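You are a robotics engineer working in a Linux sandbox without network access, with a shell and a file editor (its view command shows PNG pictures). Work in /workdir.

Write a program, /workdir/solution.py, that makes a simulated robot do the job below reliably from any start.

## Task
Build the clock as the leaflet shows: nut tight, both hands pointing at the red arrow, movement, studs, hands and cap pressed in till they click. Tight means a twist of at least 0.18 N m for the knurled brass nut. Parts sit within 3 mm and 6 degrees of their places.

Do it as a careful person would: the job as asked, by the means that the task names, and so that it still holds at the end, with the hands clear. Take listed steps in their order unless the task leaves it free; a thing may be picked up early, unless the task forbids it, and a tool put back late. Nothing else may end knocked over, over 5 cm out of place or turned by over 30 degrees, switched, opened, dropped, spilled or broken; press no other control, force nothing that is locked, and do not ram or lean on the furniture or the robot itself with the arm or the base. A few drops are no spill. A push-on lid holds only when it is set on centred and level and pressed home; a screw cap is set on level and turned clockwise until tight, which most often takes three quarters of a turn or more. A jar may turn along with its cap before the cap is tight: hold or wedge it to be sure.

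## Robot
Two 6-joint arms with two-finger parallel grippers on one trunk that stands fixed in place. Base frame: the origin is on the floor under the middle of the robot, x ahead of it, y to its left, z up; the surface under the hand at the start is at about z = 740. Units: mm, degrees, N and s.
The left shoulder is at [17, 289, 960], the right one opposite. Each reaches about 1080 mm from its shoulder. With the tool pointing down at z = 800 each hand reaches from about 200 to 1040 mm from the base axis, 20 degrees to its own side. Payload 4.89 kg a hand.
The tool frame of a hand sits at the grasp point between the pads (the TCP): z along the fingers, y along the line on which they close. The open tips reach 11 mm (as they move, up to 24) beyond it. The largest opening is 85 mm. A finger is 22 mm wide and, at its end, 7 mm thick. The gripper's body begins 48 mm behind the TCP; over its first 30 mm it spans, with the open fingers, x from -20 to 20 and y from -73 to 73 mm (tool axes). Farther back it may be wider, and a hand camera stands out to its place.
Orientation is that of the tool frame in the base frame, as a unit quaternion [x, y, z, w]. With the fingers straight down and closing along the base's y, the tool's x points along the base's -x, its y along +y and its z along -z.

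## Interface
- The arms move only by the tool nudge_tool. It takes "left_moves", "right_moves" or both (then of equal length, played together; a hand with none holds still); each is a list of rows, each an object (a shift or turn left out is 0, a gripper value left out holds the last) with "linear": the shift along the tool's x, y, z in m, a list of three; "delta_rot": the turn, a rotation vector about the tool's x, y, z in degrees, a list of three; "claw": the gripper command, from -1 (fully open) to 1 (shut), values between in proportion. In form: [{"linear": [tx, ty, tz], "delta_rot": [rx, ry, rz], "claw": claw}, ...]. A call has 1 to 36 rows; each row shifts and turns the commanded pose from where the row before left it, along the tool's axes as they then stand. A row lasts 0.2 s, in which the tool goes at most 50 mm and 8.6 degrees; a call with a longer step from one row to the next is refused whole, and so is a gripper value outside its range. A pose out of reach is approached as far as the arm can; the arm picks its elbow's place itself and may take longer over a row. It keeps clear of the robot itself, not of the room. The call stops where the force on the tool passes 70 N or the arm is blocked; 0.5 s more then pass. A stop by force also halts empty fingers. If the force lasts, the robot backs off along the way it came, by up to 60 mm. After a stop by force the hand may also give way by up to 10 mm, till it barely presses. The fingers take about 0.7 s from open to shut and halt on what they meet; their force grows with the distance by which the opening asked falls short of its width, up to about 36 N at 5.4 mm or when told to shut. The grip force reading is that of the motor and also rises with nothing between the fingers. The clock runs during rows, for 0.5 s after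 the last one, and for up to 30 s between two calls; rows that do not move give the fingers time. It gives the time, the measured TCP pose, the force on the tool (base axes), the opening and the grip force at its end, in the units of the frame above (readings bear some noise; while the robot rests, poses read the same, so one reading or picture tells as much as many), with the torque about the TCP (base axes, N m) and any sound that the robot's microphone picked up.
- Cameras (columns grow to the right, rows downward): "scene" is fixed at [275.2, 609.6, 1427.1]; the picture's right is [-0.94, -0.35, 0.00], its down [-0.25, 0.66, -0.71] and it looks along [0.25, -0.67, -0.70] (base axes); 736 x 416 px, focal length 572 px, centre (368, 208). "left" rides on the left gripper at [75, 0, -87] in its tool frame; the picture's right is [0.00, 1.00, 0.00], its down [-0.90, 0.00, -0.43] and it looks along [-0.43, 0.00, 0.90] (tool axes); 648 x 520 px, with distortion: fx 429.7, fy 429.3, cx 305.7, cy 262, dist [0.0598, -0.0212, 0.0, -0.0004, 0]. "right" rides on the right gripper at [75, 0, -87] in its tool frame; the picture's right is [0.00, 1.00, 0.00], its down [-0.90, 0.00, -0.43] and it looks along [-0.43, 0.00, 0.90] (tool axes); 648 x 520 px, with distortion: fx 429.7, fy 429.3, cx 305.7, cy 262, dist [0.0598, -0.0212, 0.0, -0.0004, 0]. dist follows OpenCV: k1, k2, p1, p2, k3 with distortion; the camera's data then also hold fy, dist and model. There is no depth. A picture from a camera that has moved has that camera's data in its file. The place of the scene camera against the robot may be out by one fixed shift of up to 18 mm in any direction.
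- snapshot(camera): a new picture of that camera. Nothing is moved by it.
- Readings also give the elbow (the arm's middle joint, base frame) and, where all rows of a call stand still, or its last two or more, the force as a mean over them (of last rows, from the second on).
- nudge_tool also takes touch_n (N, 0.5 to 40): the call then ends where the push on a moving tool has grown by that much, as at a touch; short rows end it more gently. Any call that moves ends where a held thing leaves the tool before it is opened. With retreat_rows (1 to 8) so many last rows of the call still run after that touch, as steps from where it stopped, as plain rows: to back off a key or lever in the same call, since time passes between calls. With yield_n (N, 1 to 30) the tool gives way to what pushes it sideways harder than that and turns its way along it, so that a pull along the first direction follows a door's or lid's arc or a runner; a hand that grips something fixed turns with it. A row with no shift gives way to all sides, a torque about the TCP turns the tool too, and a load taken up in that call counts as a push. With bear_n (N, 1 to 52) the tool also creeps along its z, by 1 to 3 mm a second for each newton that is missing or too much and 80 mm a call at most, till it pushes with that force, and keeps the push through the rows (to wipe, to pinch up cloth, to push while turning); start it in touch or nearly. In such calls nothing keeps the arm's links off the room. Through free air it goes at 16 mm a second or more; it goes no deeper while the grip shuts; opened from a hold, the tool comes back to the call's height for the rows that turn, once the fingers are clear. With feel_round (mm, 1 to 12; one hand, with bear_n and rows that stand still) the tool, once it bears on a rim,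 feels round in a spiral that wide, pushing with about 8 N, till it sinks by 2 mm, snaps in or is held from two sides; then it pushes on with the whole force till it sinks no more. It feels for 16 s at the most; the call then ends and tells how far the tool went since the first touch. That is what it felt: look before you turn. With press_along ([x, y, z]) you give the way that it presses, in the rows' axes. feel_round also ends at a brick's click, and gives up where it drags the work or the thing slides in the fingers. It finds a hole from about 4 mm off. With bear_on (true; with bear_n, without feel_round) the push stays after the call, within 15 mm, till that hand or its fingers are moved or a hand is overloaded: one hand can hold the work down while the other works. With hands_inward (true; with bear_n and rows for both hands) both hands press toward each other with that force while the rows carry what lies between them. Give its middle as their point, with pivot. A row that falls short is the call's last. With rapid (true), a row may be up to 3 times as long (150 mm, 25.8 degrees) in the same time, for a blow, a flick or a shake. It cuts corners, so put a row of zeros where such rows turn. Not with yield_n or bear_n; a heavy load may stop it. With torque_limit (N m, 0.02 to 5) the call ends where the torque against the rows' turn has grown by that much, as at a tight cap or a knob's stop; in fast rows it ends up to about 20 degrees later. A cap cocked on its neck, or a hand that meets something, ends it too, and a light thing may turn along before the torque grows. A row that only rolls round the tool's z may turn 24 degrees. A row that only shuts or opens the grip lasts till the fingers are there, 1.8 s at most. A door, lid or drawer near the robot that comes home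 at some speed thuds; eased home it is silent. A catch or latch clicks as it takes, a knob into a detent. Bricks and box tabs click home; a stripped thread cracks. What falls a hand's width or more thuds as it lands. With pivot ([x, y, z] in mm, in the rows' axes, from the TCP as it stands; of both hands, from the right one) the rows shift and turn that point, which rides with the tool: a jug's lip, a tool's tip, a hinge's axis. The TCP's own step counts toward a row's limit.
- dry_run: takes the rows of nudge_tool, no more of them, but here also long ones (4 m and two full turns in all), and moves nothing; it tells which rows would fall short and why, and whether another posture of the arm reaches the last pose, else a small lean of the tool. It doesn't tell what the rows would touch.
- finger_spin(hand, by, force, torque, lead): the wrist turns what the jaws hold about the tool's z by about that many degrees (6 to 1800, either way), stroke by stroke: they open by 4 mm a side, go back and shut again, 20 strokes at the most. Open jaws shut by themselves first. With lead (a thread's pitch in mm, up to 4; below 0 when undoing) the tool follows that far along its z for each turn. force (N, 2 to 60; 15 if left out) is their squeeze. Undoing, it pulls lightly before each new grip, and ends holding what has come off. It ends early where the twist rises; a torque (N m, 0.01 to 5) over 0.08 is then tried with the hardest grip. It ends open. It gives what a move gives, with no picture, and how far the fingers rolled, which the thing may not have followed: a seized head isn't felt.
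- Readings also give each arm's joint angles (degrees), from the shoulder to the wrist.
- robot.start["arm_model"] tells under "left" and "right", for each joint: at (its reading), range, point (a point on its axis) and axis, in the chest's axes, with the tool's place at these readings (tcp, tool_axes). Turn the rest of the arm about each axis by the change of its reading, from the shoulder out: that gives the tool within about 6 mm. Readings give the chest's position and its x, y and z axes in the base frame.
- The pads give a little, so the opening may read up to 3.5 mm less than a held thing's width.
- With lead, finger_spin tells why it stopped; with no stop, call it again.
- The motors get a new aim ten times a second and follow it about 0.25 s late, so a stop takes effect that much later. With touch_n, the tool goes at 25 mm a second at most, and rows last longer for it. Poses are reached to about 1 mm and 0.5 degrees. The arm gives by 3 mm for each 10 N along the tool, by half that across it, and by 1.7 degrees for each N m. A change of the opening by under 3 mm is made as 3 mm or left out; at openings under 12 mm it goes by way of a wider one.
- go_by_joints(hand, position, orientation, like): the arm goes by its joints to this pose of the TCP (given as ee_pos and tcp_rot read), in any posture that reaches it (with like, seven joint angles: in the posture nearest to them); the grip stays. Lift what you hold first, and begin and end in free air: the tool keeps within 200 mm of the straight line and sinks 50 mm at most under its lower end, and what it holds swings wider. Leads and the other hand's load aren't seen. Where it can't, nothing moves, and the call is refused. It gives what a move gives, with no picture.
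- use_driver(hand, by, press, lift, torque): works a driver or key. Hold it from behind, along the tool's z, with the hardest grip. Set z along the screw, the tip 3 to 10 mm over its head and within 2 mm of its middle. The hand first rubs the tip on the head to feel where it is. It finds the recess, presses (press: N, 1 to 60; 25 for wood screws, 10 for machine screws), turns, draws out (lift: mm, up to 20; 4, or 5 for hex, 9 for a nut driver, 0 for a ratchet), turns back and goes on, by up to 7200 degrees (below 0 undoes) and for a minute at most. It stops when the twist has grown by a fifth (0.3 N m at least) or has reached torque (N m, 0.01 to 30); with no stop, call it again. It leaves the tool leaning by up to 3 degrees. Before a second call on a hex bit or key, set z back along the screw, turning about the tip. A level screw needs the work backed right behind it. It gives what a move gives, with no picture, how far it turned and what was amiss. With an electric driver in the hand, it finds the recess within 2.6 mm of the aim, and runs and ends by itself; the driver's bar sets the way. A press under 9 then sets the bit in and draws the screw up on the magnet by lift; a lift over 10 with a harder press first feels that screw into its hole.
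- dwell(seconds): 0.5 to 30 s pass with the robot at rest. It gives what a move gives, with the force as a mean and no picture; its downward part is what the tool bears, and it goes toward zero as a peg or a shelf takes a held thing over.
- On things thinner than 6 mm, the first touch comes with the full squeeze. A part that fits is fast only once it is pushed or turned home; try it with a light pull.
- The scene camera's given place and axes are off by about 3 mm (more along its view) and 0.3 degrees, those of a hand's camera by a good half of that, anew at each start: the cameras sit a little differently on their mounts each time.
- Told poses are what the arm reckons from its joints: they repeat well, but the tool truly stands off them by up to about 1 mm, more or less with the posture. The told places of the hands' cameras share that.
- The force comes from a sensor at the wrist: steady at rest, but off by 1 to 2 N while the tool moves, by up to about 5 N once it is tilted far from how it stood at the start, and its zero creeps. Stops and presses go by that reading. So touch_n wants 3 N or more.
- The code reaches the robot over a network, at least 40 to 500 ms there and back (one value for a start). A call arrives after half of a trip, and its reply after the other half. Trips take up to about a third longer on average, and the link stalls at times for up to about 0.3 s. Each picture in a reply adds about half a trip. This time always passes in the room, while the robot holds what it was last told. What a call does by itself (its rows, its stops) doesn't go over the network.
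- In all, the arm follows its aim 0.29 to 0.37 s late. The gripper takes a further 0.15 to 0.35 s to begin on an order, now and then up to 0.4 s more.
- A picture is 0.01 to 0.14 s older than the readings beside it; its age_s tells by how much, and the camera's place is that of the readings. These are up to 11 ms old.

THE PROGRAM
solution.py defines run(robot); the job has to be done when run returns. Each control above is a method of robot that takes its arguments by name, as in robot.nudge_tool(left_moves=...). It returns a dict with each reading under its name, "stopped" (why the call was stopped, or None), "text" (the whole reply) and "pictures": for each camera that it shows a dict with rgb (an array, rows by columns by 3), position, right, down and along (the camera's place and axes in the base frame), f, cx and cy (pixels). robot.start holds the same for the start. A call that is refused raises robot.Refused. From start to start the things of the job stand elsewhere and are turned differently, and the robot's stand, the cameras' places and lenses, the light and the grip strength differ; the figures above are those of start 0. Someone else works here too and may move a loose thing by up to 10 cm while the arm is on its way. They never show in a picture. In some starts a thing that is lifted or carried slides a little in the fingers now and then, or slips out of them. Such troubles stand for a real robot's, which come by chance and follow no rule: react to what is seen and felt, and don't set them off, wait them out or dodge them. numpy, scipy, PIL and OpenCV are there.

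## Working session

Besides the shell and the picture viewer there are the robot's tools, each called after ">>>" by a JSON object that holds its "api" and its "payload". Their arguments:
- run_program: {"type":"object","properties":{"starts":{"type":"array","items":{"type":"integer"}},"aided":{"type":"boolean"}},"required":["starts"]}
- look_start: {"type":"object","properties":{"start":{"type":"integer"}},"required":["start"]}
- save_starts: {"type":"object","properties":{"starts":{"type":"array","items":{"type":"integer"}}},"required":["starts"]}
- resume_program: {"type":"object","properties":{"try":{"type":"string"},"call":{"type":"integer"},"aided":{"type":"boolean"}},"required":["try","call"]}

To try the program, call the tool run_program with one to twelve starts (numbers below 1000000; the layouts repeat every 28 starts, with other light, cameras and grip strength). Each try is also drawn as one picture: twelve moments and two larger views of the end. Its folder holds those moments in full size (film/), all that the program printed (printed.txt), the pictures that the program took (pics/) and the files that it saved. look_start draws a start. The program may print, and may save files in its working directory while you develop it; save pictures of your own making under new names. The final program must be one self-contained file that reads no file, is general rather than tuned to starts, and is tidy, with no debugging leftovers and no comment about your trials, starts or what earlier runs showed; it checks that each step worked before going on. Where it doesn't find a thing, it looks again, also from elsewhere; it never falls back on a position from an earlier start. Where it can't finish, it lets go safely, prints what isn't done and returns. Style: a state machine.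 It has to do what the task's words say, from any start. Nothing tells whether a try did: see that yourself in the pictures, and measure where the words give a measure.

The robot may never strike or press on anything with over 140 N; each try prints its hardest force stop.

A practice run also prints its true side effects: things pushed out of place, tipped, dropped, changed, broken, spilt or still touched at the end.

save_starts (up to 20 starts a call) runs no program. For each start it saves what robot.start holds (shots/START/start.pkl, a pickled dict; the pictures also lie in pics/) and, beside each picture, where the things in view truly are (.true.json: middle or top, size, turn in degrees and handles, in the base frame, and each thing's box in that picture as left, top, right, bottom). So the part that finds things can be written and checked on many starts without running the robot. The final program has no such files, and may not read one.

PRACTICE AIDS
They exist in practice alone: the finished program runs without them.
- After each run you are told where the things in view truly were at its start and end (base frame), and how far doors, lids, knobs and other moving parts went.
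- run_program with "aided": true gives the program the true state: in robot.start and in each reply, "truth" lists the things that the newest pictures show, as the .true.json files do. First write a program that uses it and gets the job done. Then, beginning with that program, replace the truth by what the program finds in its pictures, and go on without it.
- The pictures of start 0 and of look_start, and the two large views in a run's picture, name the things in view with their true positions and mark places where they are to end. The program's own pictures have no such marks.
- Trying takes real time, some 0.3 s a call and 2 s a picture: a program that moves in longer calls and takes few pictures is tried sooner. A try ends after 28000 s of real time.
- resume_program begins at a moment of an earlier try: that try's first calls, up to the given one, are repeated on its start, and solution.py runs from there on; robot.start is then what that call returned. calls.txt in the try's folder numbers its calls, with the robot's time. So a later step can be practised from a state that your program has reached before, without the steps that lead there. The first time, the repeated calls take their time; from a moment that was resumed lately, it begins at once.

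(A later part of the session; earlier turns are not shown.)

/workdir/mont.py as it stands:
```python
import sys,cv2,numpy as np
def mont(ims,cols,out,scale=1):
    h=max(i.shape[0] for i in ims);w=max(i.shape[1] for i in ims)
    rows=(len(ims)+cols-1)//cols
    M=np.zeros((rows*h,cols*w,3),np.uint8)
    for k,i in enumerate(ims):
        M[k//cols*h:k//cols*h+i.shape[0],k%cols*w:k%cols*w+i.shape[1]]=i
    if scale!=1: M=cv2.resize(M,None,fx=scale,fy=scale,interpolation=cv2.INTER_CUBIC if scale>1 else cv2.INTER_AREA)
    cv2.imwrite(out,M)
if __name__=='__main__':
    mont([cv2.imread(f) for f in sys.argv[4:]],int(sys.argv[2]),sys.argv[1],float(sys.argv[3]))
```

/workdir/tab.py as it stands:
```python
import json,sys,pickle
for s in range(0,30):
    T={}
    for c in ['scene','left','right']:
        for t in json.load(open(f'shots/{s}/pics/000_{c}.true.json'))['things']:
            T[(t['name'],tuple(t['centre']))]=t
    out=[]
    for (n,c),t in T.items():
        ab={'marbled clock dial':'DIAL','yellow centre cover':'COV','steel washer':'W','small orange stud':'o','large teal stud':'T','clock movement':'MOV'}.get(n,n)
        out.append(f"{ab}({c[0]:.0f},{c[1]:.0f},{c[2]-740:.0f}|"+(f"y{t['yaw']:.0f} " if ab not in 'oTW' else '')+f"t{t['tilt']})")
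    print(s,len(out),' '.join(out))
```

>>> {"api": "run_program", "payload": {"starts": [1,2,3,4,5,6,7,8,9,10,11,12]}}

```text
start 1: the program ran to its end; ended at 7 s after 9 calls; force stops 0; side effects: none; picture: runs/006_start1/film.png
truly, at the start (base frame, mm): marbled clock dial middle [572.0, 23.0, 748.0], turned -90.0 degrees; yellow centre cover middle [402.0, 67.0, 745.0], turned -56.0 degrees; steel washer middle [675.0, -215.0, 758.0], turned -90.0 degrees; small orange stud middle [488.0, 303.0, 748.0], turned -54.0 degrees; large teal stud middle [401.0, 192.0, 750.0], turned 75.0 degrees; small orange stud middle [362.0, 120.0, 748.0], turned -8.0 degrees; small orange stud middle [619.0, 260.0, 748.0], turned 116.0 degrees; small orange stud middle [583.0, 230.0, 760.0], turned -90.0 degrees; large teal stud middle [679.0, 161.0, 750.0], turned 72.0 degrees; small orange stud middle [474.0, -132.0, 748.0], turned 144.0 degrees; small orange stud middle [542.0, -167.0, 760.0], turned -81.0 degrees; large teal stud middle [481.0, -302.0, 750.0], turned 8.0 degrees; large teal stud middle [576.0, -118.0, 760.0], turned -81.0 degrees; small orange stud middle [583.0, -160.0, 760.0], turned -81.0 degrees; small orange stud middle [590.0, -201.0, 760.0], turned -81.0 degrees; clock movement middle [773.0, 185.0, 766.0], turned -69.0 degrees
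truly, at the end (base frame, mm): marbled clock dial middle [572.0, 23.0, 748.0], turned -90.0 degrees; yellow centre cover middle [402.0, 67.0, 745.0], turned -56.0 degrees; steel washer middle [675.0, -215.0, 758.0], turned -90.0 degrees; small orange stud middle [488.0, 303.0, 748.0], turned -54.0 degrees; large teal stud middle [401.0, 192.0, 750.0], turned 75.0 degrees; small orange stud middle [362.0, 120.0, 748.0], turned -8.0 degrees; small orange stud middle [619.0, 260.0, 748.0], turned 116.0 degrees; small orange stud middle [583.0, 230.0, 760.0], turned -90.0 degrees; large teal stud middle [679.0, 161.0, 750.0], turned 72.0 degrees; small orange stud middle [474.0, -132.0, 748.0], turned 144.0 degrees; small orange stud middle [542.0, -167.0, 760.0], turned -81.0 degrees; large teal stud middle [481.0, -302.0, 750.0], turned 8.0 degrees; large teal stud middle [576.0, -118.0, 760.0], turned -81.0 degrees; small orange stud middle [583.0, -160.0, 760.0], turned -81.0 degrees; small orange stud middle [590.0, -201.0, 760.0], turned -81.0 degrees; clock movement middle [773.0, 185.0, 766.0], turned -69.0 degrees
1798190809.8790753 1798190820.7211926

start 2: the program ran to its end; ended at 9 s after 9 calls; force stops 0; side effects: none; picture: runs/006_start2/film.png
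truly, at the start (base frame, mm): marbled clock dial middle [702.0, -34.0, 748.0], turned -85.0 degrees; yellow centre cover middle [442.0, 274.0, 745.0], turned 109.0 degrees; steel washer middle [714.0, -294.0, 758.0], turned -90.0 degrees; small orange stud middle [480.0, 251.0, 748.0], turned -79.0 degrees; large teal stud middle [481.0, 118.0, 760.0], turned -106.0 degrees; small orange stud middle [449.0, 48.0, 748.0], turned -108.0 degrees; small orange stud middle [634.0, 196.0, 748.0], turned 150.0 degrees; small orange stud middle [521.0, 106.0, 760.0], turned -106.0 degrees; large teal stud middle [619.0, 145.0, 750.0], turned -51.0 degrees; small orange stud middle [495.0, -177.0, 748.0], turned -65.0 degrees; small orange stud middle [541.0, -220.0, 760.0], turned -90.0 degrees; large teal stud middle [579.0, -319.0, 750.0], turned -148.0 degrees; large teal stud middle [583.0, -178.0, 760.0], turned -90.0 degrees; small orange stud middle [618.0, -245.0, 748.0], turned 91.0 degrees; small orange stud middle [583.0, -262.0, 760.0], turned -90.0 degrees; clock movement middle [760.0, 190.0, 758.0], turned 66.0 degrees
truly, at the end (base frame, mm): marbled clock dial middle [702.0, -34.0, 748.0], turned -85.0 degrees; yellow centre cover middle [442.0, 274.0, 745.0], turned 109.0 degrees; steel washer middle [714.0, -294.0, 758.0], turned -90.0 degrees; small orange stud middle [480.0, 251.0, 748.0], turned -79.0 degrees; large teal stud middle [481.0, 118.0, 760.0], turned -106.0 degrees; small orange stud middle [449.0, 48.0, 748.0], turned -108.0 degrees; small orange stud middle [634.0, 196.0, 748.0], turned 150.0 degrees; small orange stud middle [521.0, 106.0, 760.0], turned -106.0 degrees; large teal stud middle [619.0, 145.0, 750.0], turned -51.0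 degrees; small orange stud middle [495.0, -177.0, 748.0], turned -65.0 degrees; small orange stud middle [541.0, -220.0, 760.0], turned -90.0 degrees; large teal stud middle [583.0, -178.0, 760.0], turned -90.0 degrees; small orange stud middle [618.0, -245.0, 748.0], turned 91.0 degrees; small orange stud middle [583.0, -262.0, 760.0], turned -90.0 degrees; clock movement middle [760.0, 190.0, 758.0], turned 66.0 degrees; short hour hand middle [704.0, -192.0, 759.0], turned -90.0 degrees
1798190805.1405525 1798190816.1816623

start 3: the program ran to its end; ended at 8 s after 9 calls; force stops 0; side effects: none; picture: runs/006_start3/film.png
truly, at the start (base frame, mm): marbled clock dial middle [768.0, 24.0, 748.0], turned -85.0 degrees; yellow centre cover middle [908.0, 386.0, 745.0], turned -36.0 degrees; steel washer middle [830.0, -276.0, 758.0], turned -91.0 degrees; small orange stud middle [614.0, 303.0, 748.0], turned -171.0 degrees; large teal stud middle [691.0, 230.0, 760.0], turned -90.0 degrees; small orange stud middle [657.0, 177.0, 748.0], turned 89.0 degrees; small orange stud middle [733.0, 272.0, 760.0], turned -90.0 degrees; small orange stud middle [768.0, 258.0, 748.0], turned 34.0 degrees; large teal stud middle [733.0, 188.0, 760.0], turned -90.0 degrees; small orange stud middle [624.0, -78.0, 748.0], turned -146.0 degrees; small orange stud middle [601.0, -154.0, 748.0], turned 79.0 degrees; large teal stud middle [586.0, -208.0, 750.0], turned -99.0 degrees; large teal stud middle [725.0, -116.0, 760.0], turned -87.0 degrees; small orange stud middle [727.0, -158.0, 760.0], turned -87.0 degrees; small orange stud middle [734.0, -249.0, 750.0], turned -178.0 degrees; clock movement middle [857.0, 204.0, 758.0], turned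 -30.0 degrees
truly, at the end (base frame, mm): marbled clock dial middle [768.0, 24.0, 748.0], turned -85.0 degrees; yellow centre cover middle [908.0, 386.0, 745.0], turned -36.0 degrees; steel washer middle [830.0, -276.0, 758.0], turned -91.0 degrees; small orange stud middle [614.0, 303.0, 748.0], turned -171.0 degrees; large teal stud middle [691.0, 230.0, 760.0], turned -90.0 degrees; small orange stud middle [657.0, 177.0, 748.0], turned 89.0 degrees; small orange stud middle [733.0, 272.0, 760.0], turned -90.0 degrees; small orange stud middle [768.0, 258.0, 748.0], turned 34.0 degrees; large teal stud middle [733.0, 188.0, 760.0], turned -90.0 degrees; small orange stud middle [624.0, -78.0, 748.0], turned -146.0 degrees; small orange stud middle [601.0, -154.0, 748.0], turned 79.0 degrees; large teal stud middle [586.0, -208.0, 750.0], turned -99.0 degrees; large teal stud middle [725.0, -116.0, 760.0], turned -87.0 degrees; small orange stud middle [734.0, -249.0, 750.0], turned -178.0 degrees; clock movement middle [857.0, 204.0, 758.0], turned -30.0 degrees; short hour hand middle [822.0, -174.0, 759.0], turned -91.0 degrees
1798190853.5975413 1798190861.8981693

start 4: the program ran to its end; ended at 9 s after 9 calls; force stops 0; side effects: none; picture: runs/006_start4/film.png
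truly, at the start (base frame, mm): marbled clock dial middle [634.0, 36.0, 748.0], turned -86.0 degrees; yellow centre cover middle [738.0, 285.0, 745.0], turned -94.0 degrees; steel washer middle [685.0, -234.0, 758.0], turned -95.0 degrees; small orange stud middle [551.0, 318.0, 748.0], turned -42.0 degrees; large teal stud middle [496.0, 264.0, 760.0], turned -119.0 degrees; small orange stud middle [498.0, 155.0, 748.0], turned 44.0 degrees; small orange stud middle [712.0, 293.0, 758.0], turned -130.0 degrees; small orange stud middle [568.0, 232.0, 748.0], turned -164.0 degrees; large teal stud middle [633.0, 219.0, 750.0], turned 44.0 degrees; small orange stud middle [539.0, -115.0, 748.0], turned -143.0 degrees; small orange stud middle [487.0, -191.0, 748.0], turned 91.0 degrees; large teal stud middle [562.0, -281.0, 750.0], turned 178.0 degrees; large teal stud middle [598.0, -144.0, 760.0], turned -90.0 degrees; small orange stud middle [598.0, -186.0, 760.0], turned -90.0 degrees; small orange stud middle [599.0, -228.0, 760.0], turned -90.0 degrees; clock movement middle [716.0, 199.0, 758.0], turned 0.0 degrees
truly, at the end (base frame, mm): marbled clock dial middle [634.0, 36.0, 748.0], turned -86.0 degrees; yellow centre cover middle [738.0, 285.0, 745.0], turned -94.0 degrees; steel washer middle [685.0, -234.0, 758.0], turned -95.0 degrees; small orange stud middle [551.0, 318.0, 748.0], turned -42.0 degrees; large teal stud middle [496.0, 264.0, 760.0], turned -119.0 degrees; small orange stud middle [498.0, 155.0, 748.0], turned 44.0 degrees; small orange stud middle [712.0, 293.0, 758.0], turned -130.0 degrees; small orange stud middle [568.0, 232.0, 748.0], turned -164.0 degrees; large teal stud middle [633.0, 219.0, 750.0], turned 44.0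 degrees; small orange stud middle [539.0, -115.0, 748.0], turned -143.0 degrees; small orange stud middle [487.0, -191.0, 748.0], turned 91.0 degrees; large teal stud middle [562.0, -281.0, 750.0], turned 178.0 degrees; large teal stud middle [598.0, -144.0, 760.0], turned -90.0 degrees; small orange stud middle [598.0, -186.0, 760.0], turned -90.0 degrees; small orange stud middle [599.0, -228.0, 760.0], turned -90.0 degrees; clock movement middle [716.0, 199.0, 758.0], turned 0.0 degrees
1798190850.8800302 1798190860.057934

start 5: the program ran to its end; ended at 7 s after 9 calls; force stops 0; side effects: none; picture: runs/006_start5/film.png
truly, at the start (base frame, mm): marbled clock dial middle [486.0, -8.0, 748.0], turned -84.0 degrees; yellow centre cover middle [761.0, 210.0, 745.0], turned -36.0 degrees; steel washer middle [751.0, -242.0, 758.0], turned -90.0 degrees; small orange stud middle [563.0, 272.0, 748.0], turned 64.0 degrees; large teal stud middle [528.0, 203.0, 750.0], turned 73.0 degrees; small orange stud middle [591.0, 138.0, 760.0], turned -90.0 degrees; small orange stud middle [686.0, 289.0, 748.0], turned -137.0 degrees; small orange stud middle [633.0, 180.0, 760.0], turned -90.0 degrees; large teal stud middle [798.0, 8.0, 750.0], turned -76.0 degrees; small orange stud middle [554.0, -160.0, 748.0], turned -100.0 degrees; small orange stud middle [556.0, -224.0, 748.0], turned 35.0 degrees; large teal stud middle [480.0, -176.0, 750.0], turned -73.0 degrees; large teal stud middle [691.0, -53.0, 750.0], turned -170.0 degrees; small orange stud middle [665.0, -216.0, 750.0], turned 111.0 degrees; small orange stud middle [672.0, -304.0, 750.0], turned -88.0 degrees; clock movement middle [633.0, 9.0, 758.0], turned 53.0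 degrees
truly, at the end (base frame, mm): marbled clock dial middle [486.0, -8.0, 748.0], turned -84.0 degrees; yellow centre cover middle [761.0, 210.0, 745.0], turned -36.0 degrees; steel washer middle [751.0, -242.0, 758.0], turned -90.0 degrees; small orange stud middle [563.0, 272.0, 748.0], turned 64.0 degrees; large teal stud middle [528.0, 203.0, 750.0], turned 73.0 degrees; small orange stud middle [591.0, 138.0, 760.0], turned -90.0 degrees; small orange stud middle [686.0, 289.0, 748.0], turned -137.0 degrees; small orange stud middle [633.0, 180.0, 760.0], turned -90.0 degrees; large teal stud middle [798.0, 8.0, 750.0], turned -76.0 degrees; small orange stud middle [554.0, -160.0, 748.0], turned -100.0 degrees; small orange stud middle [556.0, -224.0, 748.0], turned 35.0 degrees; large teal stud middle [480.0, -176.0, 750.0], turned -73.0 degrees; large teal stud middle [691.0, -53.0, 750.0], turned -170.0 degrees; small orange stud middle [665.0, -216.0, 750.0], turned 111.0 degrees; small orange stud middle [672.0, -304.0, 750.0], turned -88.0 degrees; clock movement middle [633.0, 9.0, 758.0], turned 53.0 degrees
1798190831.970931 1798190841.1471303

start 6: the program ran to its end; ended at 7 s after 9 calls; force stops 0; side effects: none; picture: runs/006_start6/film.png
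truly, at the start (base frame, mm): marbled clock dial middle [777.0, 19.0, 748.0], turned 171.0 degrees; yellow centre cover middle [476.0, 245.0, 745.0], turned -22.0 degrees; steel washer middle [804.0, -270.0, 758.0], turned -113.0 degrees; small orange stud middle [661.0, 250.0, 760.0], turned -83.0 degrees; large teal stud middle [510.0, 76.0, 750.0], turned 76.0 degrees; small orange stud middle [671.0, 167.0, 760.0], turned -83.0 degrees; small orange stud middle [702.0, 255.0, 760.0], turned -83.0 degrees; small orange stud middle [743.0, 220.0, 748.0], turned -39.0 degrees; large teal stud middle [713.0, 172.0, 760.0], turned -83.0 degrees; small orange stud middle [604.0, -115.0, 748.0], turned -156.0 degrees; small orange stud middle [641.0, -170.0, 760.0], turned -90.0 degrees; large teal stud middle [462.0, -225.0, 750.0], turned 24.0 degrees; large teal stud middle [683.0, -128.0, 760.0], turned -90.0 degrees; small orange stud middle [683.0, -170.0, 760.0], turned -90.0 degrees; small orange stud middle [710.0, -264.0, 748.0], turned 3.0 degrees; clock movement middle [827.0, 206.0, 758.0], turned 60.0 degrees
truly, at the end (base frame, mm): marbled clock dial middle [777.0, 19.0, 748.0], turned 171.0 degrees; yellow centre cover middle [476.0, 245.0, 745.0], turned -22.0 degrees; steel washer middle [804.0, -270.0, 758.0], turned -113.0 degrees; small orange stud middle [661.0, 250.0, 760.0], turned -83.0 degrees; large teal stud middle [510.0, 76.0, 750.0], turned 76.0 degrees; small orange stud middle [671.0, 167.0, 760.0], turned -83.0 degrees; small orange stud middle [702.0, 255.0, 760.0], turned -83.0 degrees; small orange stud middle [743.0, 220.0, 748.0], turned -39.0 degrees; large teal stud middle [713.0, 172.0, 760.0], turned -83.0 degrees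; small orange stud middle [604.0, -115.0, 748.0], turned -156.0 degrees; small orange stud middle [641.0, -170.0, 760.0], turned -90.0 degrees; large teal stud middle [462.0, -225.0, 750.0], turned 24.0 degrees; large teal stud middle [683.0, -128.0, 760.0], turned -90.0 degrees; small orange stud middle [683.0, -170.0, 760.0], turned -90.0 degrees; small orange stud middle [710.0, -264.0, 748.0], turned 3.0 degrees; clock movement middle [827.0, 206.0, 758.0], turned 60.0 degrees
1798190809.8149347 1798190819.5524013

start 7: the program ran to its end; ended at 12 s after 9 calls; force stops 0; side effects: none; picture: runs/006_start7/film.png
truly, at the start (base frame, mm): marbled clock dial middle [695.0, -23.0, 748.0], turned 19.0 degrees; yellow centre cover middle [778.0, 255.0, 745.0], turned -178.0 degrees; steel washer middle [784.0, -287.0, 758.0], turned -90.0 degrees; small orange stud middle [645.0, 276.0, 748.0], turned 19.0 degrees; large teal stud middle [548.0, 133.0, 750.0], turned 2.0 degrees; small orange stud middle [596.0, 147.0, 748.0], turned -52.0 degrees; small orange stud middle [676.0, 240.0, 760.0], turned -92.0 degrees; small orange stud middle [675.0, 198.0, 760.0], turned -92.0 degrees; large teal stud middle [674.0, 156.0, 760.0], turned -92.0 degrees; small orange stud middle [588.0, -174.0, 748.0], turned 111.0 degrees; small orange stud middle [607.0, -231.0, 748.0], turned 57.0 degrees; large teal stud middle [566.0, -321.0, 750.0], turned 27.0 degrees; large teal stud middle [683.0, -178.0, 760.0], turned -90.0 degrees; small orange stud middle [683.0, -220.0, 760.0], turned -90.0 degrees; small orange stud middle [659.0, -341.0, 750.0], turned -142.0 degrees; clock movement middle [764.0, 149.0, 766.0], turned -67.0 degrees
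truly, at the end (base frame, mm): marbled clock dial middle [695.0, -23.0, 748.0], turned 19.0 degrees; yellow centre cover middle [778.0, 255.0, 745.0], turned -178.0 degrees; steel washer middle [784.0, -287.0, 758.0], turned -90.0 degrees; small orange stud middle [645.0, 276.0, 748.0], turned 19.0 degrees; large teal stud middle [548.0, 133.0, 750.0], turned 2.0 degrees; small orange stud middle [596.0, 147.0, 748.0], turned -52.0 degrees; small orange stud middle [676.0, 240.0, 760.0], turned -92.0 degrees; small orange stud middle [675.0, 198.0, 760.0], turned -92.0 degrees; large teal stud middle [674.0, 156.0, 760.0], turned -92.0 degrees; small orange stud middle [588.0, -174.0, 748.0], turned 111.0 degrees; small orange stud middle [607.0, -231.0, 748.0], turned 57.0 degrees; large teal stud middle [566.0, -321.0, 750.0], turned 27.0 degrees; large teal stud middle [683.0, -178.0, 760.0], turned -90.0 degrees; small orange stud middle [683.0, -220.0, 760.0], turned -90.0 degrees; clock movement middle [764.0, 149.0, 766.0], turned -67.0 degrees; long minute hand middle [785.0, -230.0, 759.0], turned -90.0 degrees
1798190833.9867063 1798190844.8446155

start 8: the program ran to its end; ended at 9 s after 9 calls; force stops 0; side effects: none; picture: runs/006_start8/film.png
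truly, at the start (base frame, mm): marbled clock dial middle [670.0, 23.0, 748.0], turned -175.0 degrees; yellow centre cover middle [842.0, 22.0, 745.0], turned -39.0 degrees; steel washer middle [875.0, -219.0, 758.0], turned -87.0 degrees; small orange stud middle [607.0, 302.0, 748.0], turned 174.0 degrees; large teal stud middle [633.0, 226.0, 760.0], turned -91.0 degrees; small orange stud middle [632.0, 184.0, 760.0], turned -91.0 degrees; small orange stud middle [755.0, 322.0, 748.0], turned 84.0 degrees; small orange stud middle [788.0, 239.0, 748.0], turned -162.0 degrees; large teal stud middle [800.0, 194.0, 750.0], turned -110.0 degrees; small orange stud middle [617.0, -122.0, 748.0], turned -165.0 degrees; small orange stud middle [612.0, -165.0, 748.0], turned -72.0 degrees; large teal stud middle [690.0, -203.0, 760.0], turned -92.0 degrees; large teal stud middle [774.0, -116.0, 750.0], turned -91.0 degrees; small orange stud middle [733.0, -162.0, 760.0], turned -92.0 degrees; small orange stud middle [771.0, -250.0, 750.0], turned 47.0 degrees; clock movement middle [849.0, 113.0, 758.0], turned 115.0 degrees
truly, at the end (base frame, mm): marbled clock dial middle [670.0, 23.0, 748.0], turned -175.0 degrees; yellow centre cover middle [842.0, 22.0, 745.0], turned -39.0 degrees; steel washer middle [875.0, -219.0, 758.0], turned -87.0 degrees; small orange stud middle [607.0, 302.0, 748.0], turned 174.0 degrees; large teal stud middle [633.0, 226.0, 760.0], turned -91.0 degrees; small orange stud middle [632.0, 184.0, 760.0], turned -91.0 degrees; small orange stud middle [755.0, 322.0, 748.0], turned 84.0 degrees; small orange stud middle [788.0, 239.0, 748.0], turned -162.0 degrees; large teal stud middle [800.0, 194.0, 750.0], turned -110.0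 degrees; small orange stud middle [617.0, -122.0, 748.0], turned -165.0 degrees; small orange stud middle [612.0, -165.0, 748.0], turned -72.0 degrees; large teal stud middle [690.0, -203.0, 760.0], turned -92.0 degrees; large teal stud middle [774.0, -116.0, 750.0], turned -91.0 degrees; small orange stud middle [733.0, -162.0, 760.0], turned -92.0 degrees; small orange stud middle [771.0, -250.0, 750.0], turned 47.0 degrees; clock movement middle [849.0, 113.0, 758.0], turned 115.0 degrees
1798190830.9701476 1798190840.2290287

start 9: the program ran to its end; ended at 10 s after 9 calls; force stops 0; side effects: none; picture: runs/006_start9/film.png
truly, at the start (base frame, mm): marbled clock dial middle [741.0, 36.0, 748.0], turned 86.0 degrees; yellow centre cover middle [774.0, 321.0, 745.0], turned -81.0 degrees; steel washer middle [776.0, -227.0, 758.0], turned -96.0 degrees; small orange stud middle [629.0, 272.0, 760.0], turned -89.0 degrees; large teal stud middle [630.0, 230.0, 760.0], turned -89.0 degrees; small orange stud middle [570.0, 194.0, 748.0], turned 61.0 degrees; small orange stud middle [752.0, 313.0, 758.0], turned 14.0 degrees; small orange stud middle [720.0, 226.0, 748.0], turned 157.0 degrees; large teal stud middle [755.0, 181.0, 750.0], turned -137.0 degrees; small orange stud middle [595.0, -116.0, 748.0], turned 58.0 degrees; small orange stud middle [599.0, -190.0, 748.0], turned -169.0 degrees; large teal stud middle [589.0, -241.0, 750.0], turned -83.0 degrees; large teal stud middle [694.0, -109.0, 760.0], turned -91.0 degrees; small orange stud middle [693.0, -151.0, 760.0], turned -91.0 degrees; small orange stud middle [705.0, -269.0, 750.0], turned 39.0 degrees; clock movement middle [818.0, 205.0, 758.0], turned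 -88.0 degrees
truly, at the end (base frame, mm): marbled clock dial middle [741.0, 36.0, 748.0], turned 86.0 degrees; yellow centre cover middle [774.0, 321.0, 745.0], turned -81.0 degrees; steel washer middle [776.0, -227.0, 758.0], turned -96.0 degrees; small orange stud middle [629.0, 272.0, 760.0], turned -89.0 degrees; large teal stud middle [630.0, 230.0, 760.0], turned -89.0 degrees; small orange stud middle [570.0, 194.0, 748.0], turned 61.0 degrees; small orange stud middle [752.0, 313.0, 758.0], turned 14.0 degrees; small orange stud middle [720.0, 226.0, 748.0], turned 157.0 degrees; large teal stud middle [755.0, 181.0, 750.0], turned -137.0 degrees; small orange stud middle [595.0, -116.0, 748.0], turned 58.0 degrees; small orange stud middle [599.0, -190.0, 748.0], turned -169.0 degrees; large teal stud middle [589.0, -241.0, 750.0], turned -83.0 degrees; large teal stud middle [694.0, -109.0, 760.0], turned -91.0 degrees; small orange stud middle [693.0, -151.0, 760.0], turned -91.0 degrees; small orange stud middle [705.0, -269.0, 750.0], turned 39.0 degrees; clock movement middle [818.0, 205.0, 758.0], turned -88.0 degrees
1798190849.2442098 1798190858.6566284

start 10: the program ran to its end; ended at 8 s after 9 calls; force stops 0; side effects: none; picture: runs/006_start10/film.png
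truly, at the start (base frame, mm): marbled clock dial middle [605.0, 32.0, 748.0], turned -92.0 degrees; yellow centre cover middle [755.0, 88.0, 745.0], turned 177.0 degrees; steel washer middle [722.0, -244.0, 758.0], turned -100.0 degrees; small orange stud middle [487.0, 323.0, 748.0], turned -130.0 degrees; large teal stud middle [398.0, 175.0, 750.0], turned 134.0 degrees; small orange stud middle [455.0, 190.0, 748.0], turned -43.0 degrees; small orange stud middle [629.0, 294.0, 748.0], turned -50.0 degrees; small orange stud middle [583.0, 230.0, 760.0], turned -90.0 degrees; large teal stud middle [583.0, 188.0, 760.0], turned -90.0 degrees; small orange stud middle [492.0, -99.0, 748.0], turned 102.0 degrees; small orange stud middle [485.0, -142.0, 750.0], turned 153.0 degrees; large teal stud middle [453.0, -104.0, 750.0], turned -37.0 degrees; large teal stud middle [583.0, -93.0, 750.0], turned 6.0 degrees; small orange stud middle [613.0, -180.0, 748.0], turned -165.0 degrees; small orange stud middle [613.0, -261.0, 748.0], turned -14.0 degrees; clock movement middle [679.0, 178.0, 758.0], turned 139.0 degrees
truly, at the end (base frame, mm): marbled clock dial middle [605.0, 32.0, 748.0], turned -92.0 degrees; yellow centre cover middle [755.0, 88.0, 745.0], turned 177.0 degrees; steel washer middle [722.0, -244.0, 758.0], turned -100.0 degrees; small orange stud middle [487.0, 323.0, 748.0], turned -130.0 degrees; large teal stud middle [398.0, 175.0, 750.0], turned 134.0 degrees; small orange stud middle [455.0, 190.0, 748.0], turned -43.0 degrees; small orange stud middle [629.0, 294.0, 748.0], turned -50.0 degrees; small orange stud middle [583.0, 230.0, 760.0], turned -90.0 degrees; large teal stud middle [583.0, 188.0, 760.0], turned -90.0 degrees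; small orange stud middle [492.0, -99.0, 748.0], turned 102.0 degrees; small orange stud middle [485.0, -142.0, 750.0], turned 153.0 degrees; large teal stud middle [453.0, -104.0, 750.0], turned -37.0 degrees; large teal stud middle [583.0, -93.0, 750.0], turned 6.0 degrees; small orange stud middle [613.0, -180.0, 748.0], turned -165.0 degrees; small orange stud middle [613.0, -261.0, 748.0], turned -14.0 degrees; clock movement middle [679.0, 178.0, 758.0], turned 139.0 degrees
1798190830.169325 1798190839.026979

start 11: the program ran to its end; ended at 11 s after 9 calls; force stops 0; side effects: none; picture: runs/006_start11/film.png
truly, at the start (base frame, mm): marbled clock dial middle [589.0, -16.0, 748.0], turned 85.0 degrees; yellow centre cover middle [750.0, 37.0, 745.0], turned -139.0 degrees; steel washer middle [788.0, -293.0, 758.0], turned -98.0 degrees; small orange stud middle [525.0, 207.0, 748.0], turned -79.0 degrees; large teal stud middle [589.0, 187.0, 760.0], turned -77.0 degrees; small orange stud middle [526.0, 156.0, 748.0], turned 92.0 degrees; small orange stud middle [658.0, 297.0, 748.0], turned -66.0 degrees; small orange stud middle [663.0, 199.0, 748.0], turned -180.0 degrees; large teal stud middle [640.0, 156.0, 760.0], turned -77.0 degrees; small orange stud middle [600.0, -167.0, 748.0], turned 67.0 degrees; small orange stud middle [522.0, -232.0, 750.0], turned -146.0 degrees; large teal stud middle [567.0, -298.0, 759.0], turned -5.0 degrees; large teal stud middle [666.0, -186.0, 750.0], turned -96.0 degrees; small orange stud middle [670.0, -226.0, 748.0], turned 106.0 degrees; small orange stud middle [666.0, -279.0, 750.0], turned 105.0 degrees; clock movement middle [733.0, 191.0, 766.0], turned -85.0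 degrees
truly, at the end (base frame, mm): marbled clock dial middle [589.0, -16.0, 748.0], turned 85.0 degrees; yellow centre cover middle [750.0, 37.0, 745.0], turned -139.0 degrees; steel washer middle [788.0, -293.0, 758.0], turned -98.0 degrees; small orange stud middle [525.0, 207.0, 748.0], turned -79.0 degrees; large teal stud middle [589.0, 187.0, 760.0], turned -77.0 degrees; small orange stud middle [526.0, 156.0, 748.0], turned 92.0 degrees; small orange stud middle [658.0, 297.0, 748.0], turned -66.0 degrees; small orange stud middle [663.0, 199.0, 748.0], turned -180.0 degrees; large teal stud middle [640.0, 156.0, 760.0], turned -77.0 degrees; small orange stud middle [600.0, -167.0, 748.0], turned 67.0 degrees; small orange stud middle [522.0, -232.0, 750.0], turned -146.0 degrees; large teal stud middle [567.0, -298.0, 759.0], turned -5.0 degrees; large teal stud middle [666.0, -186.0, 750.0], turned -96.0 degrees; small orange stud middle [670.0, -226.0, 748.0], turned 106.0 degrees; small orange stud middle [666.0, -279.0, 750.0], turned 105.0 degrees; clock movement middle [733.0, 191.0, 766.0], turned -85.0 degrees
1798190809.9133983 1798190821.6158857

start 12: the program ran to its end; ended at 7 s after 9 calls; force stops 0; side effects: none; picture: runs/006_start12/film.png
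truly, at the start (base frame, mm): marbled clock dial middle [660.0, -23.0, 748.0], turned -88.0 degrees; yellow centre cover middle [706.0, 233.0, 745.0], turned -9.0 degrees; steel washer middle [713.0, -314.0, 758.0], turned -95.0 degrees; small orange stud middle [486.0, 239.0, 748.0], turned 70.0 degrees; large teal stud middle [541.0, 180.0, 760.0], turned -90.0 degrees; small orange stud middle [473.0, 137.0, 748.0], turned -63.0 degrees; small orange stud middle [635.0, 239.0, 748.0], turned 150.0 degrees; small orange stud middle [641.0, 195.0, 748.0], turned 56.0 degrees; large teal stud middle [583.0, 138.0, 760.0], turned -90.0 degrees; small orange stud middle [484.0, -197.0, 748.0], turned -51.0 degrees; small orange stud middle [546.0, -228.0, 760.0], turned -97.0 degrees; large teal stud middle [456.0, -331.0, 750.0], turned -127.0 degrees; large teal stud middle [592.0, -191.0, 760.0], turned -97.0 degrees; small orange stud middle [588.0, -233.0, 760.0], turned -97.0 degrees; small orange stud middle [597.0, -316.0, 748.0], turned -32.0 degrees; clock movement middle [670.0, 124.0, 758.0], turned -132.0 degrees
truly, at the end (base frame, mm): marbled clock dial middle [660.0, -23.0, 748.0], turned -88.0 degrees; yellow centre cover middle [706.0, 233.0, 745.0], turned -9.0 degrees; steel washer middle [713.0, -314.0, 758.0], turned -95.0 degrees; small orange stud middle [486.0, 239.0, 748.0], turned 70.0 degrees; large teal stud middle [541.0, 180.0, 760.0], turned -90.0 degrees; small orange stud middle [473.0, 137.0, 748.0], turned -63.0 degrees; small orange stud middle [635.0, 239.0, 748.0], turned 150.0 degrees; small orange stud middle [641.0, 195.0, 748.0], turned 56.0 degrees; large teal stud middle [583.0, 138.0, 760.0], turned -90.0 degrees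; small orange stud middle [484.0, -197.0, 748.0], turned -51.0 degrees; small orange stud middle [546.0, -228.0, 760.0], turned -97.0 degrees; large teal stud middle [456.0, -331.0, 750.0], turned -127.0 degrees; large teal stud middle [592.0, -191.0, 760.0], turned -97.0 degrees; small orange stud middle [588.0, -233.0, 760.0], turned -97.0 degrees; small orange stud middle [597.0, -316.0, 748.0], turned -32.0 degrees; clock movement middle [670.0, 124.0, 758.0], turned -132.0 degrees
1798190849.962994 1798190857.8428915
```

```bash
ls /workdir/runs
```

```text
002_start1
004_start0
005_start0
006_start1
006_start10
006_start11
006_start12
006_start2
006_start3
006_start4
006_start5
006_start6
006_start7
006_start8
006_start9
```

```bash
cd /workdir; cat > cam.py <<'E'
import numpy as np,cv2,json
def load(f):
    d=json.load(open(f+'.json')); d['rgb']=cv2.imread(f+'.png')[:,:,::-1].copy()
    return d
def proj(p,X):
    X=np.asarray(X,float)-p['position']
    x=X@np.array(p['right']);y=X@np.array(p['down']);z=X@np.array(p['along'])
    x=x/z;y=y/z
    if 'dist' in p:
        k1,k2,p1,p2,k3=p['dist'];r=x*x+y*y;s=1+k1*r+k2*r*r+k3*r**3
        x,y=x*s+2*p1*x*y+p2*(r+2*x*x),y*s+p1*(r+2*y*y)+2*p2*x*y
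    return np.stack([p['cx']+p['f']*x,p['cy']+p.get('fy',p['f'])*y],-1)
def ortho(p,x0,x1,y0,y1,z,res):
    xs=np.arange(x1,x0,-res);ys=np.arange(y1,y0,-res)
    X=np.stack(np.broadcast_arrays(xs[:,None],ys[None,:],z),-1)
    uv=proj(p,X).astype(np.float32)
    return cv2.remap(p['rgb'],uv[...,0],uv[...,1],cv2.INTER_CUBIC),uv
E
cat > om.py <<'E'
from cam import *
from mont import mont
import sys
ims=[]
for d in sys.argv[1:]:
    best=None
    for n in ['L0','R0','L1','R1','R2','L2']:
        p=load(f'{d}/{n}');im,uv=ortho(p,300,1020,-520,520,750.,1.1)
        u,v=uv[...,0],uv[...,1]
        ok=(u>0)&(u<647)&(v>0)&(v<519)&((v<310)|((u>170)&(u<440)))
        sc=np.where(ok,1000-np.hypot(u-310,v-180),0)
        if best is None: best=sc*0;M=im*0
        m=sc>best;M[m]=im[m];best=np.maximum(best,sc)
    M=M[:,:,::-1].copy();cv2.putText(M,d.split('start')[1],(5,30),0,1,(0,0,255),2);ims.append(M)
mont(ims,2,'v/a.png')
E
python3 om.py runs/006_start{3,4,8,9,10,11}
```

```text
(no output)
```

View /workdir/v/a.png

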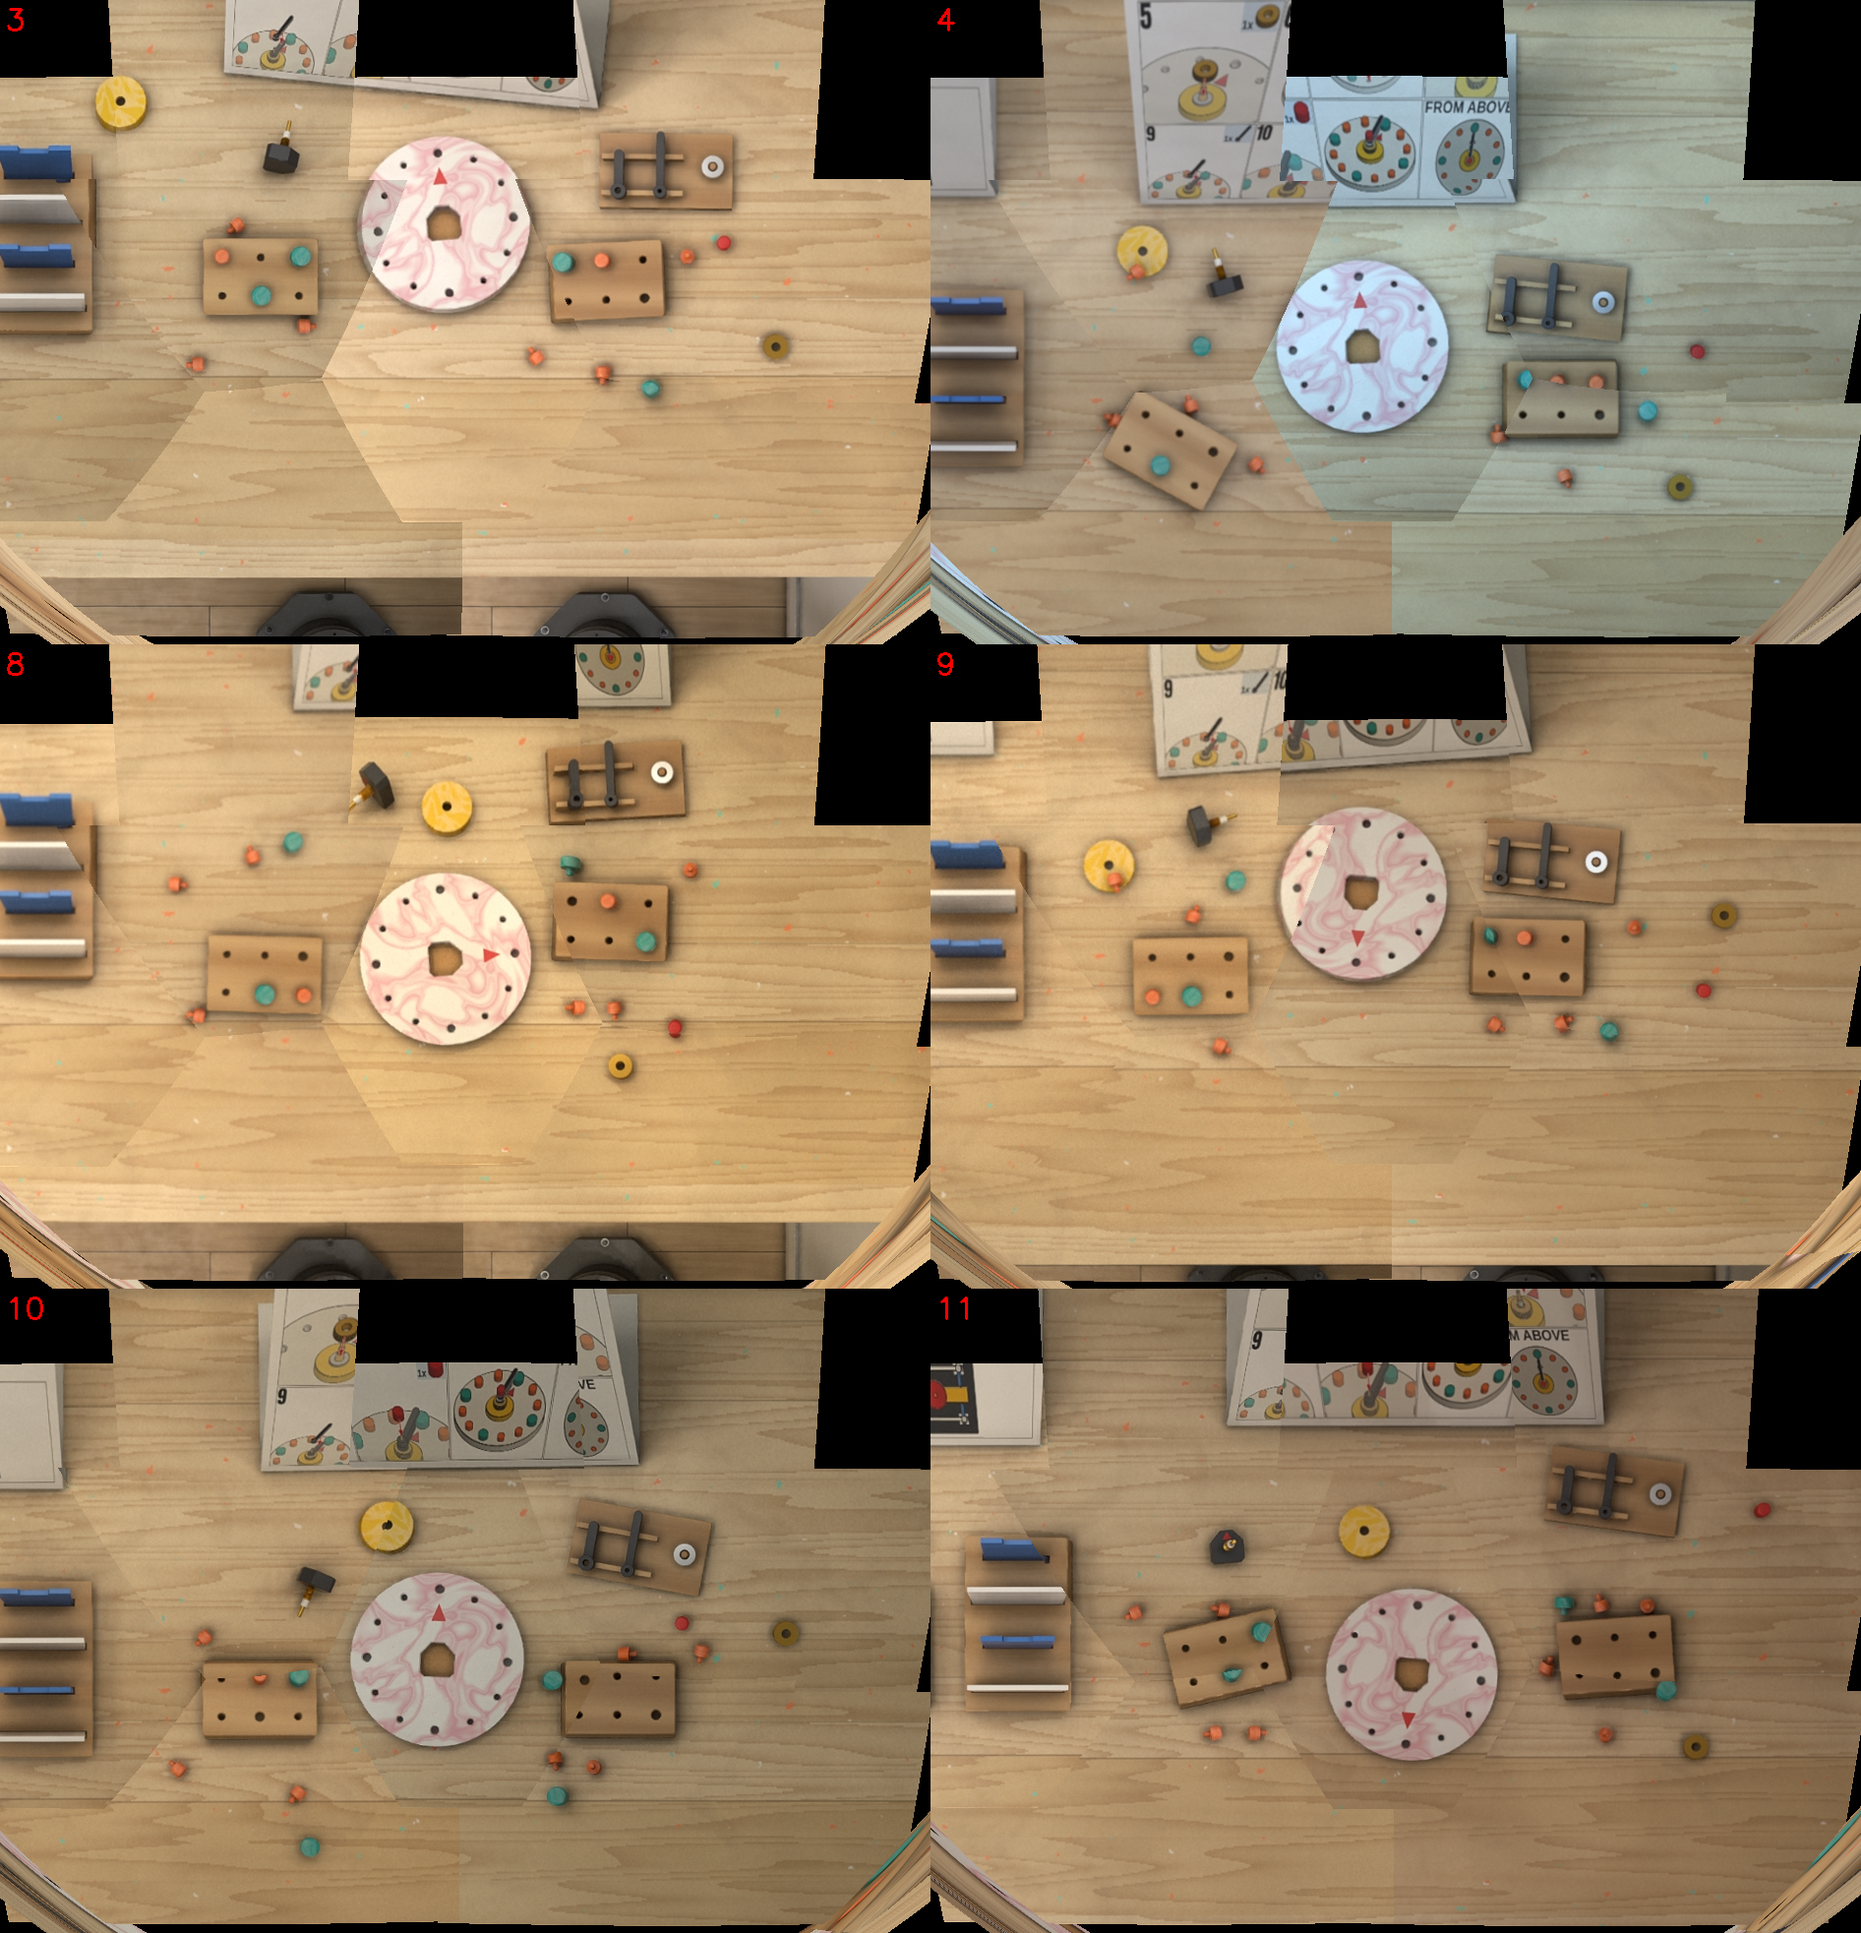

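```bash
cd /workdir
cat > kin.py <<'E'
class Arm:
    def __init__(s,m,chest):
        k=[0,1,3,4,5,6]
        s.at=np.array(m['at'])[k];s.lim=np.array(m['range'])[k];s.pt=np.array(m['point'])[k]+chest
        ax=np.array(m['axis'])[k];s.ax=ax/np.linalg.norm(ax,axis=1)[:,None]
        s.tcp=np.array(m['tcp'])+chest;s.R=np.array(m['tool_axes']).T
    def fk(s,q):
        R=np.eye(3);t=np.zeros(3);P=[];A=[]
        for i in range(6):
            P.append(R@s.pt[i]+t);A.append(R@s.ax[i])
            Ri=cv2.Rodrigues(s.ax[i]*np.radians(q[i]-s.at[i]))[0]
            t=t+R@(s.pt[i]-Ri@s.pt[i]);R=R@Ri
        return R@s.tcp+t,R@s.R,np.array(P),np.array(A)
    def ik(s,p,R,q):
        q=np.array(q,float)
        for it in range(60):
            p0,R0,P,A=s.fk(q)
            e=np.r_[p-p0,300*cv2.Rodrigues(R@R0.T)[0].ravel()]
            if np.linalg.norm(e)<0.2: return q
            J=np.r_[np.cross(A,p0-P).T,300*A.T]
            d=np.degrees(np.linalg.solve(J.T@J+30*np.eye(6),J.T@e))
            q+=d*min(1,20/np.abs(d).max())
        return None
def frame(z,x):
    z=np.array(z,float);z/=np.linalg.norm(z);x=np.array(x,float);x-=z*(x@z);x/=np.linalg.norm(x)
    return np.stack([x,np.cross(z,x),z],1)
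E
cat > t.py <<'E'
exec(open('base.py').read());exec(open('kin.py').read())
import pickle
np.set_printoptions(precision=1,suppress=True)
d=pickle.load(open('shots/0/start.pkl','rb'))
A={h:Arm(d['arm_model'][h],np.array(d['chest position'])) for h in ['left','right']}
def follow(a,p,R):
    p0,R0,_,_=a.fk(a.at);q=a.at
    rv=Rot.from_matrix(R0.T@R).as_rotvec()
    for t in np.linspace(0,1,20):
        q=a.ik(p0+(p-p0)*t,R0@Rot.from_rotvec(rv*t).as_matrix(),q)
        if q is None: return None
    return q
for X in [480,560,640]:
  H=np.array([X,0,900.])
  for name,zl,xl in [('V G',[0,-1,-1],[0,1,-1]),('V R near',[0,-1,-1],[-1,0,0]),('flat up',[0,-1,0],[0,0,1]),('flat near',[0,-1,0],[-1,0,0]),('flat dn',[0,-1,0],[0,0,-1])]:
    R=frame(zl,xl);q=follow(A['left'],H-18*R[:,2],R)
    print(X,name,q, None if q is None else A['left'].fk(q)[2][3:].ravel())
E
python3 t.py
```

```text
480 V G [ 13.2  16.4 124.9 154.2  46.5 -71.7] [ 414.1  329.8 1061.5  385.1  206.1 1061.5  480.   113.2 1013.1]
480 V R near [ 13.2  16.4 124.9 154.2  46.5  18.4] [ 414.   329.8 1061.6  385.   206.1 1061.6  479.9  113.2 1013.1]
480 flat up [  3.5  57.9 111.9 260.1   3.5 180.2] [488.1 386.8 799.9 480.4 260.  799.9 480.  160.  899.9]
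480 flat near [  3.5  57.9 112.  259.8   3.5  89.9] [487.4 386.8 800.1 479.7 260.  800.1 479.9 160.  900. ]
480 flat dn [  3.5  57.9 112.  259.8   3.5  -0.1] [487.6 386.8 799.9 479.9 260.  799.9 480.  160.  899.9]
560 V G [ 11.3  23.5 113.2 147.7  46.1 -74.3] [ 488.6  327.6 1064.6  463.8  203.  1064.6  560.   113.2 1013.1]
560 V R near [ 11.3  23.5 113.2 147.7  46.1  15.7] [ 488.5  327.6 1064.7  463.7  203.  1064.7  559.9  113.2 1013.1]
560 flat up [  3.   60.8  98.8 249.6   3.  180. ] [566.4 386.9 800.1 559.9 260.  800.1 560.  160.  900.1]
560 flat near [  3.   60.8  98.9 249.5   3.   89.9] [566.2 386.9 800.  559.7 260.  800.  559.9 160.  900. ]
560 flat dn [  3.   60.8  98.9 249.4   3.   -0.3] [566.  386.9 800.  559.5 260.  800.  560.  160.  900. ]
640 V G [  9.8  30.8 100.3 140.8  45.8 -76.3] [ 564.5  325.8 1067.   542.9  200.7 1067.   640.   113.2 1013.1]
640 V R near [  9.8  30.8 100.3 140.8  45.8  13.7] [ 564.4  325.8 1067.1  542.8  200.6 1067.1  639.9  113.2 1013.1]
640 flat up [  2.6  65.3  84.  239.1   2.6 179.7] [645.1 386.9 800.1 639.5 260.  800.1 640.  160.  900.1]
640 flat near [  2.6  65.3  84.  239.1   2.6  89.7] [645.  386.9 800.  639.3 260.  800.  639.9 160.  900. ]
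640 flat dn [  2.6  65.3  84.2 238.7   2.5  -0.8] [644.3 387.  800.  638.6 260.1 800.  640.  160.  899.9]
```

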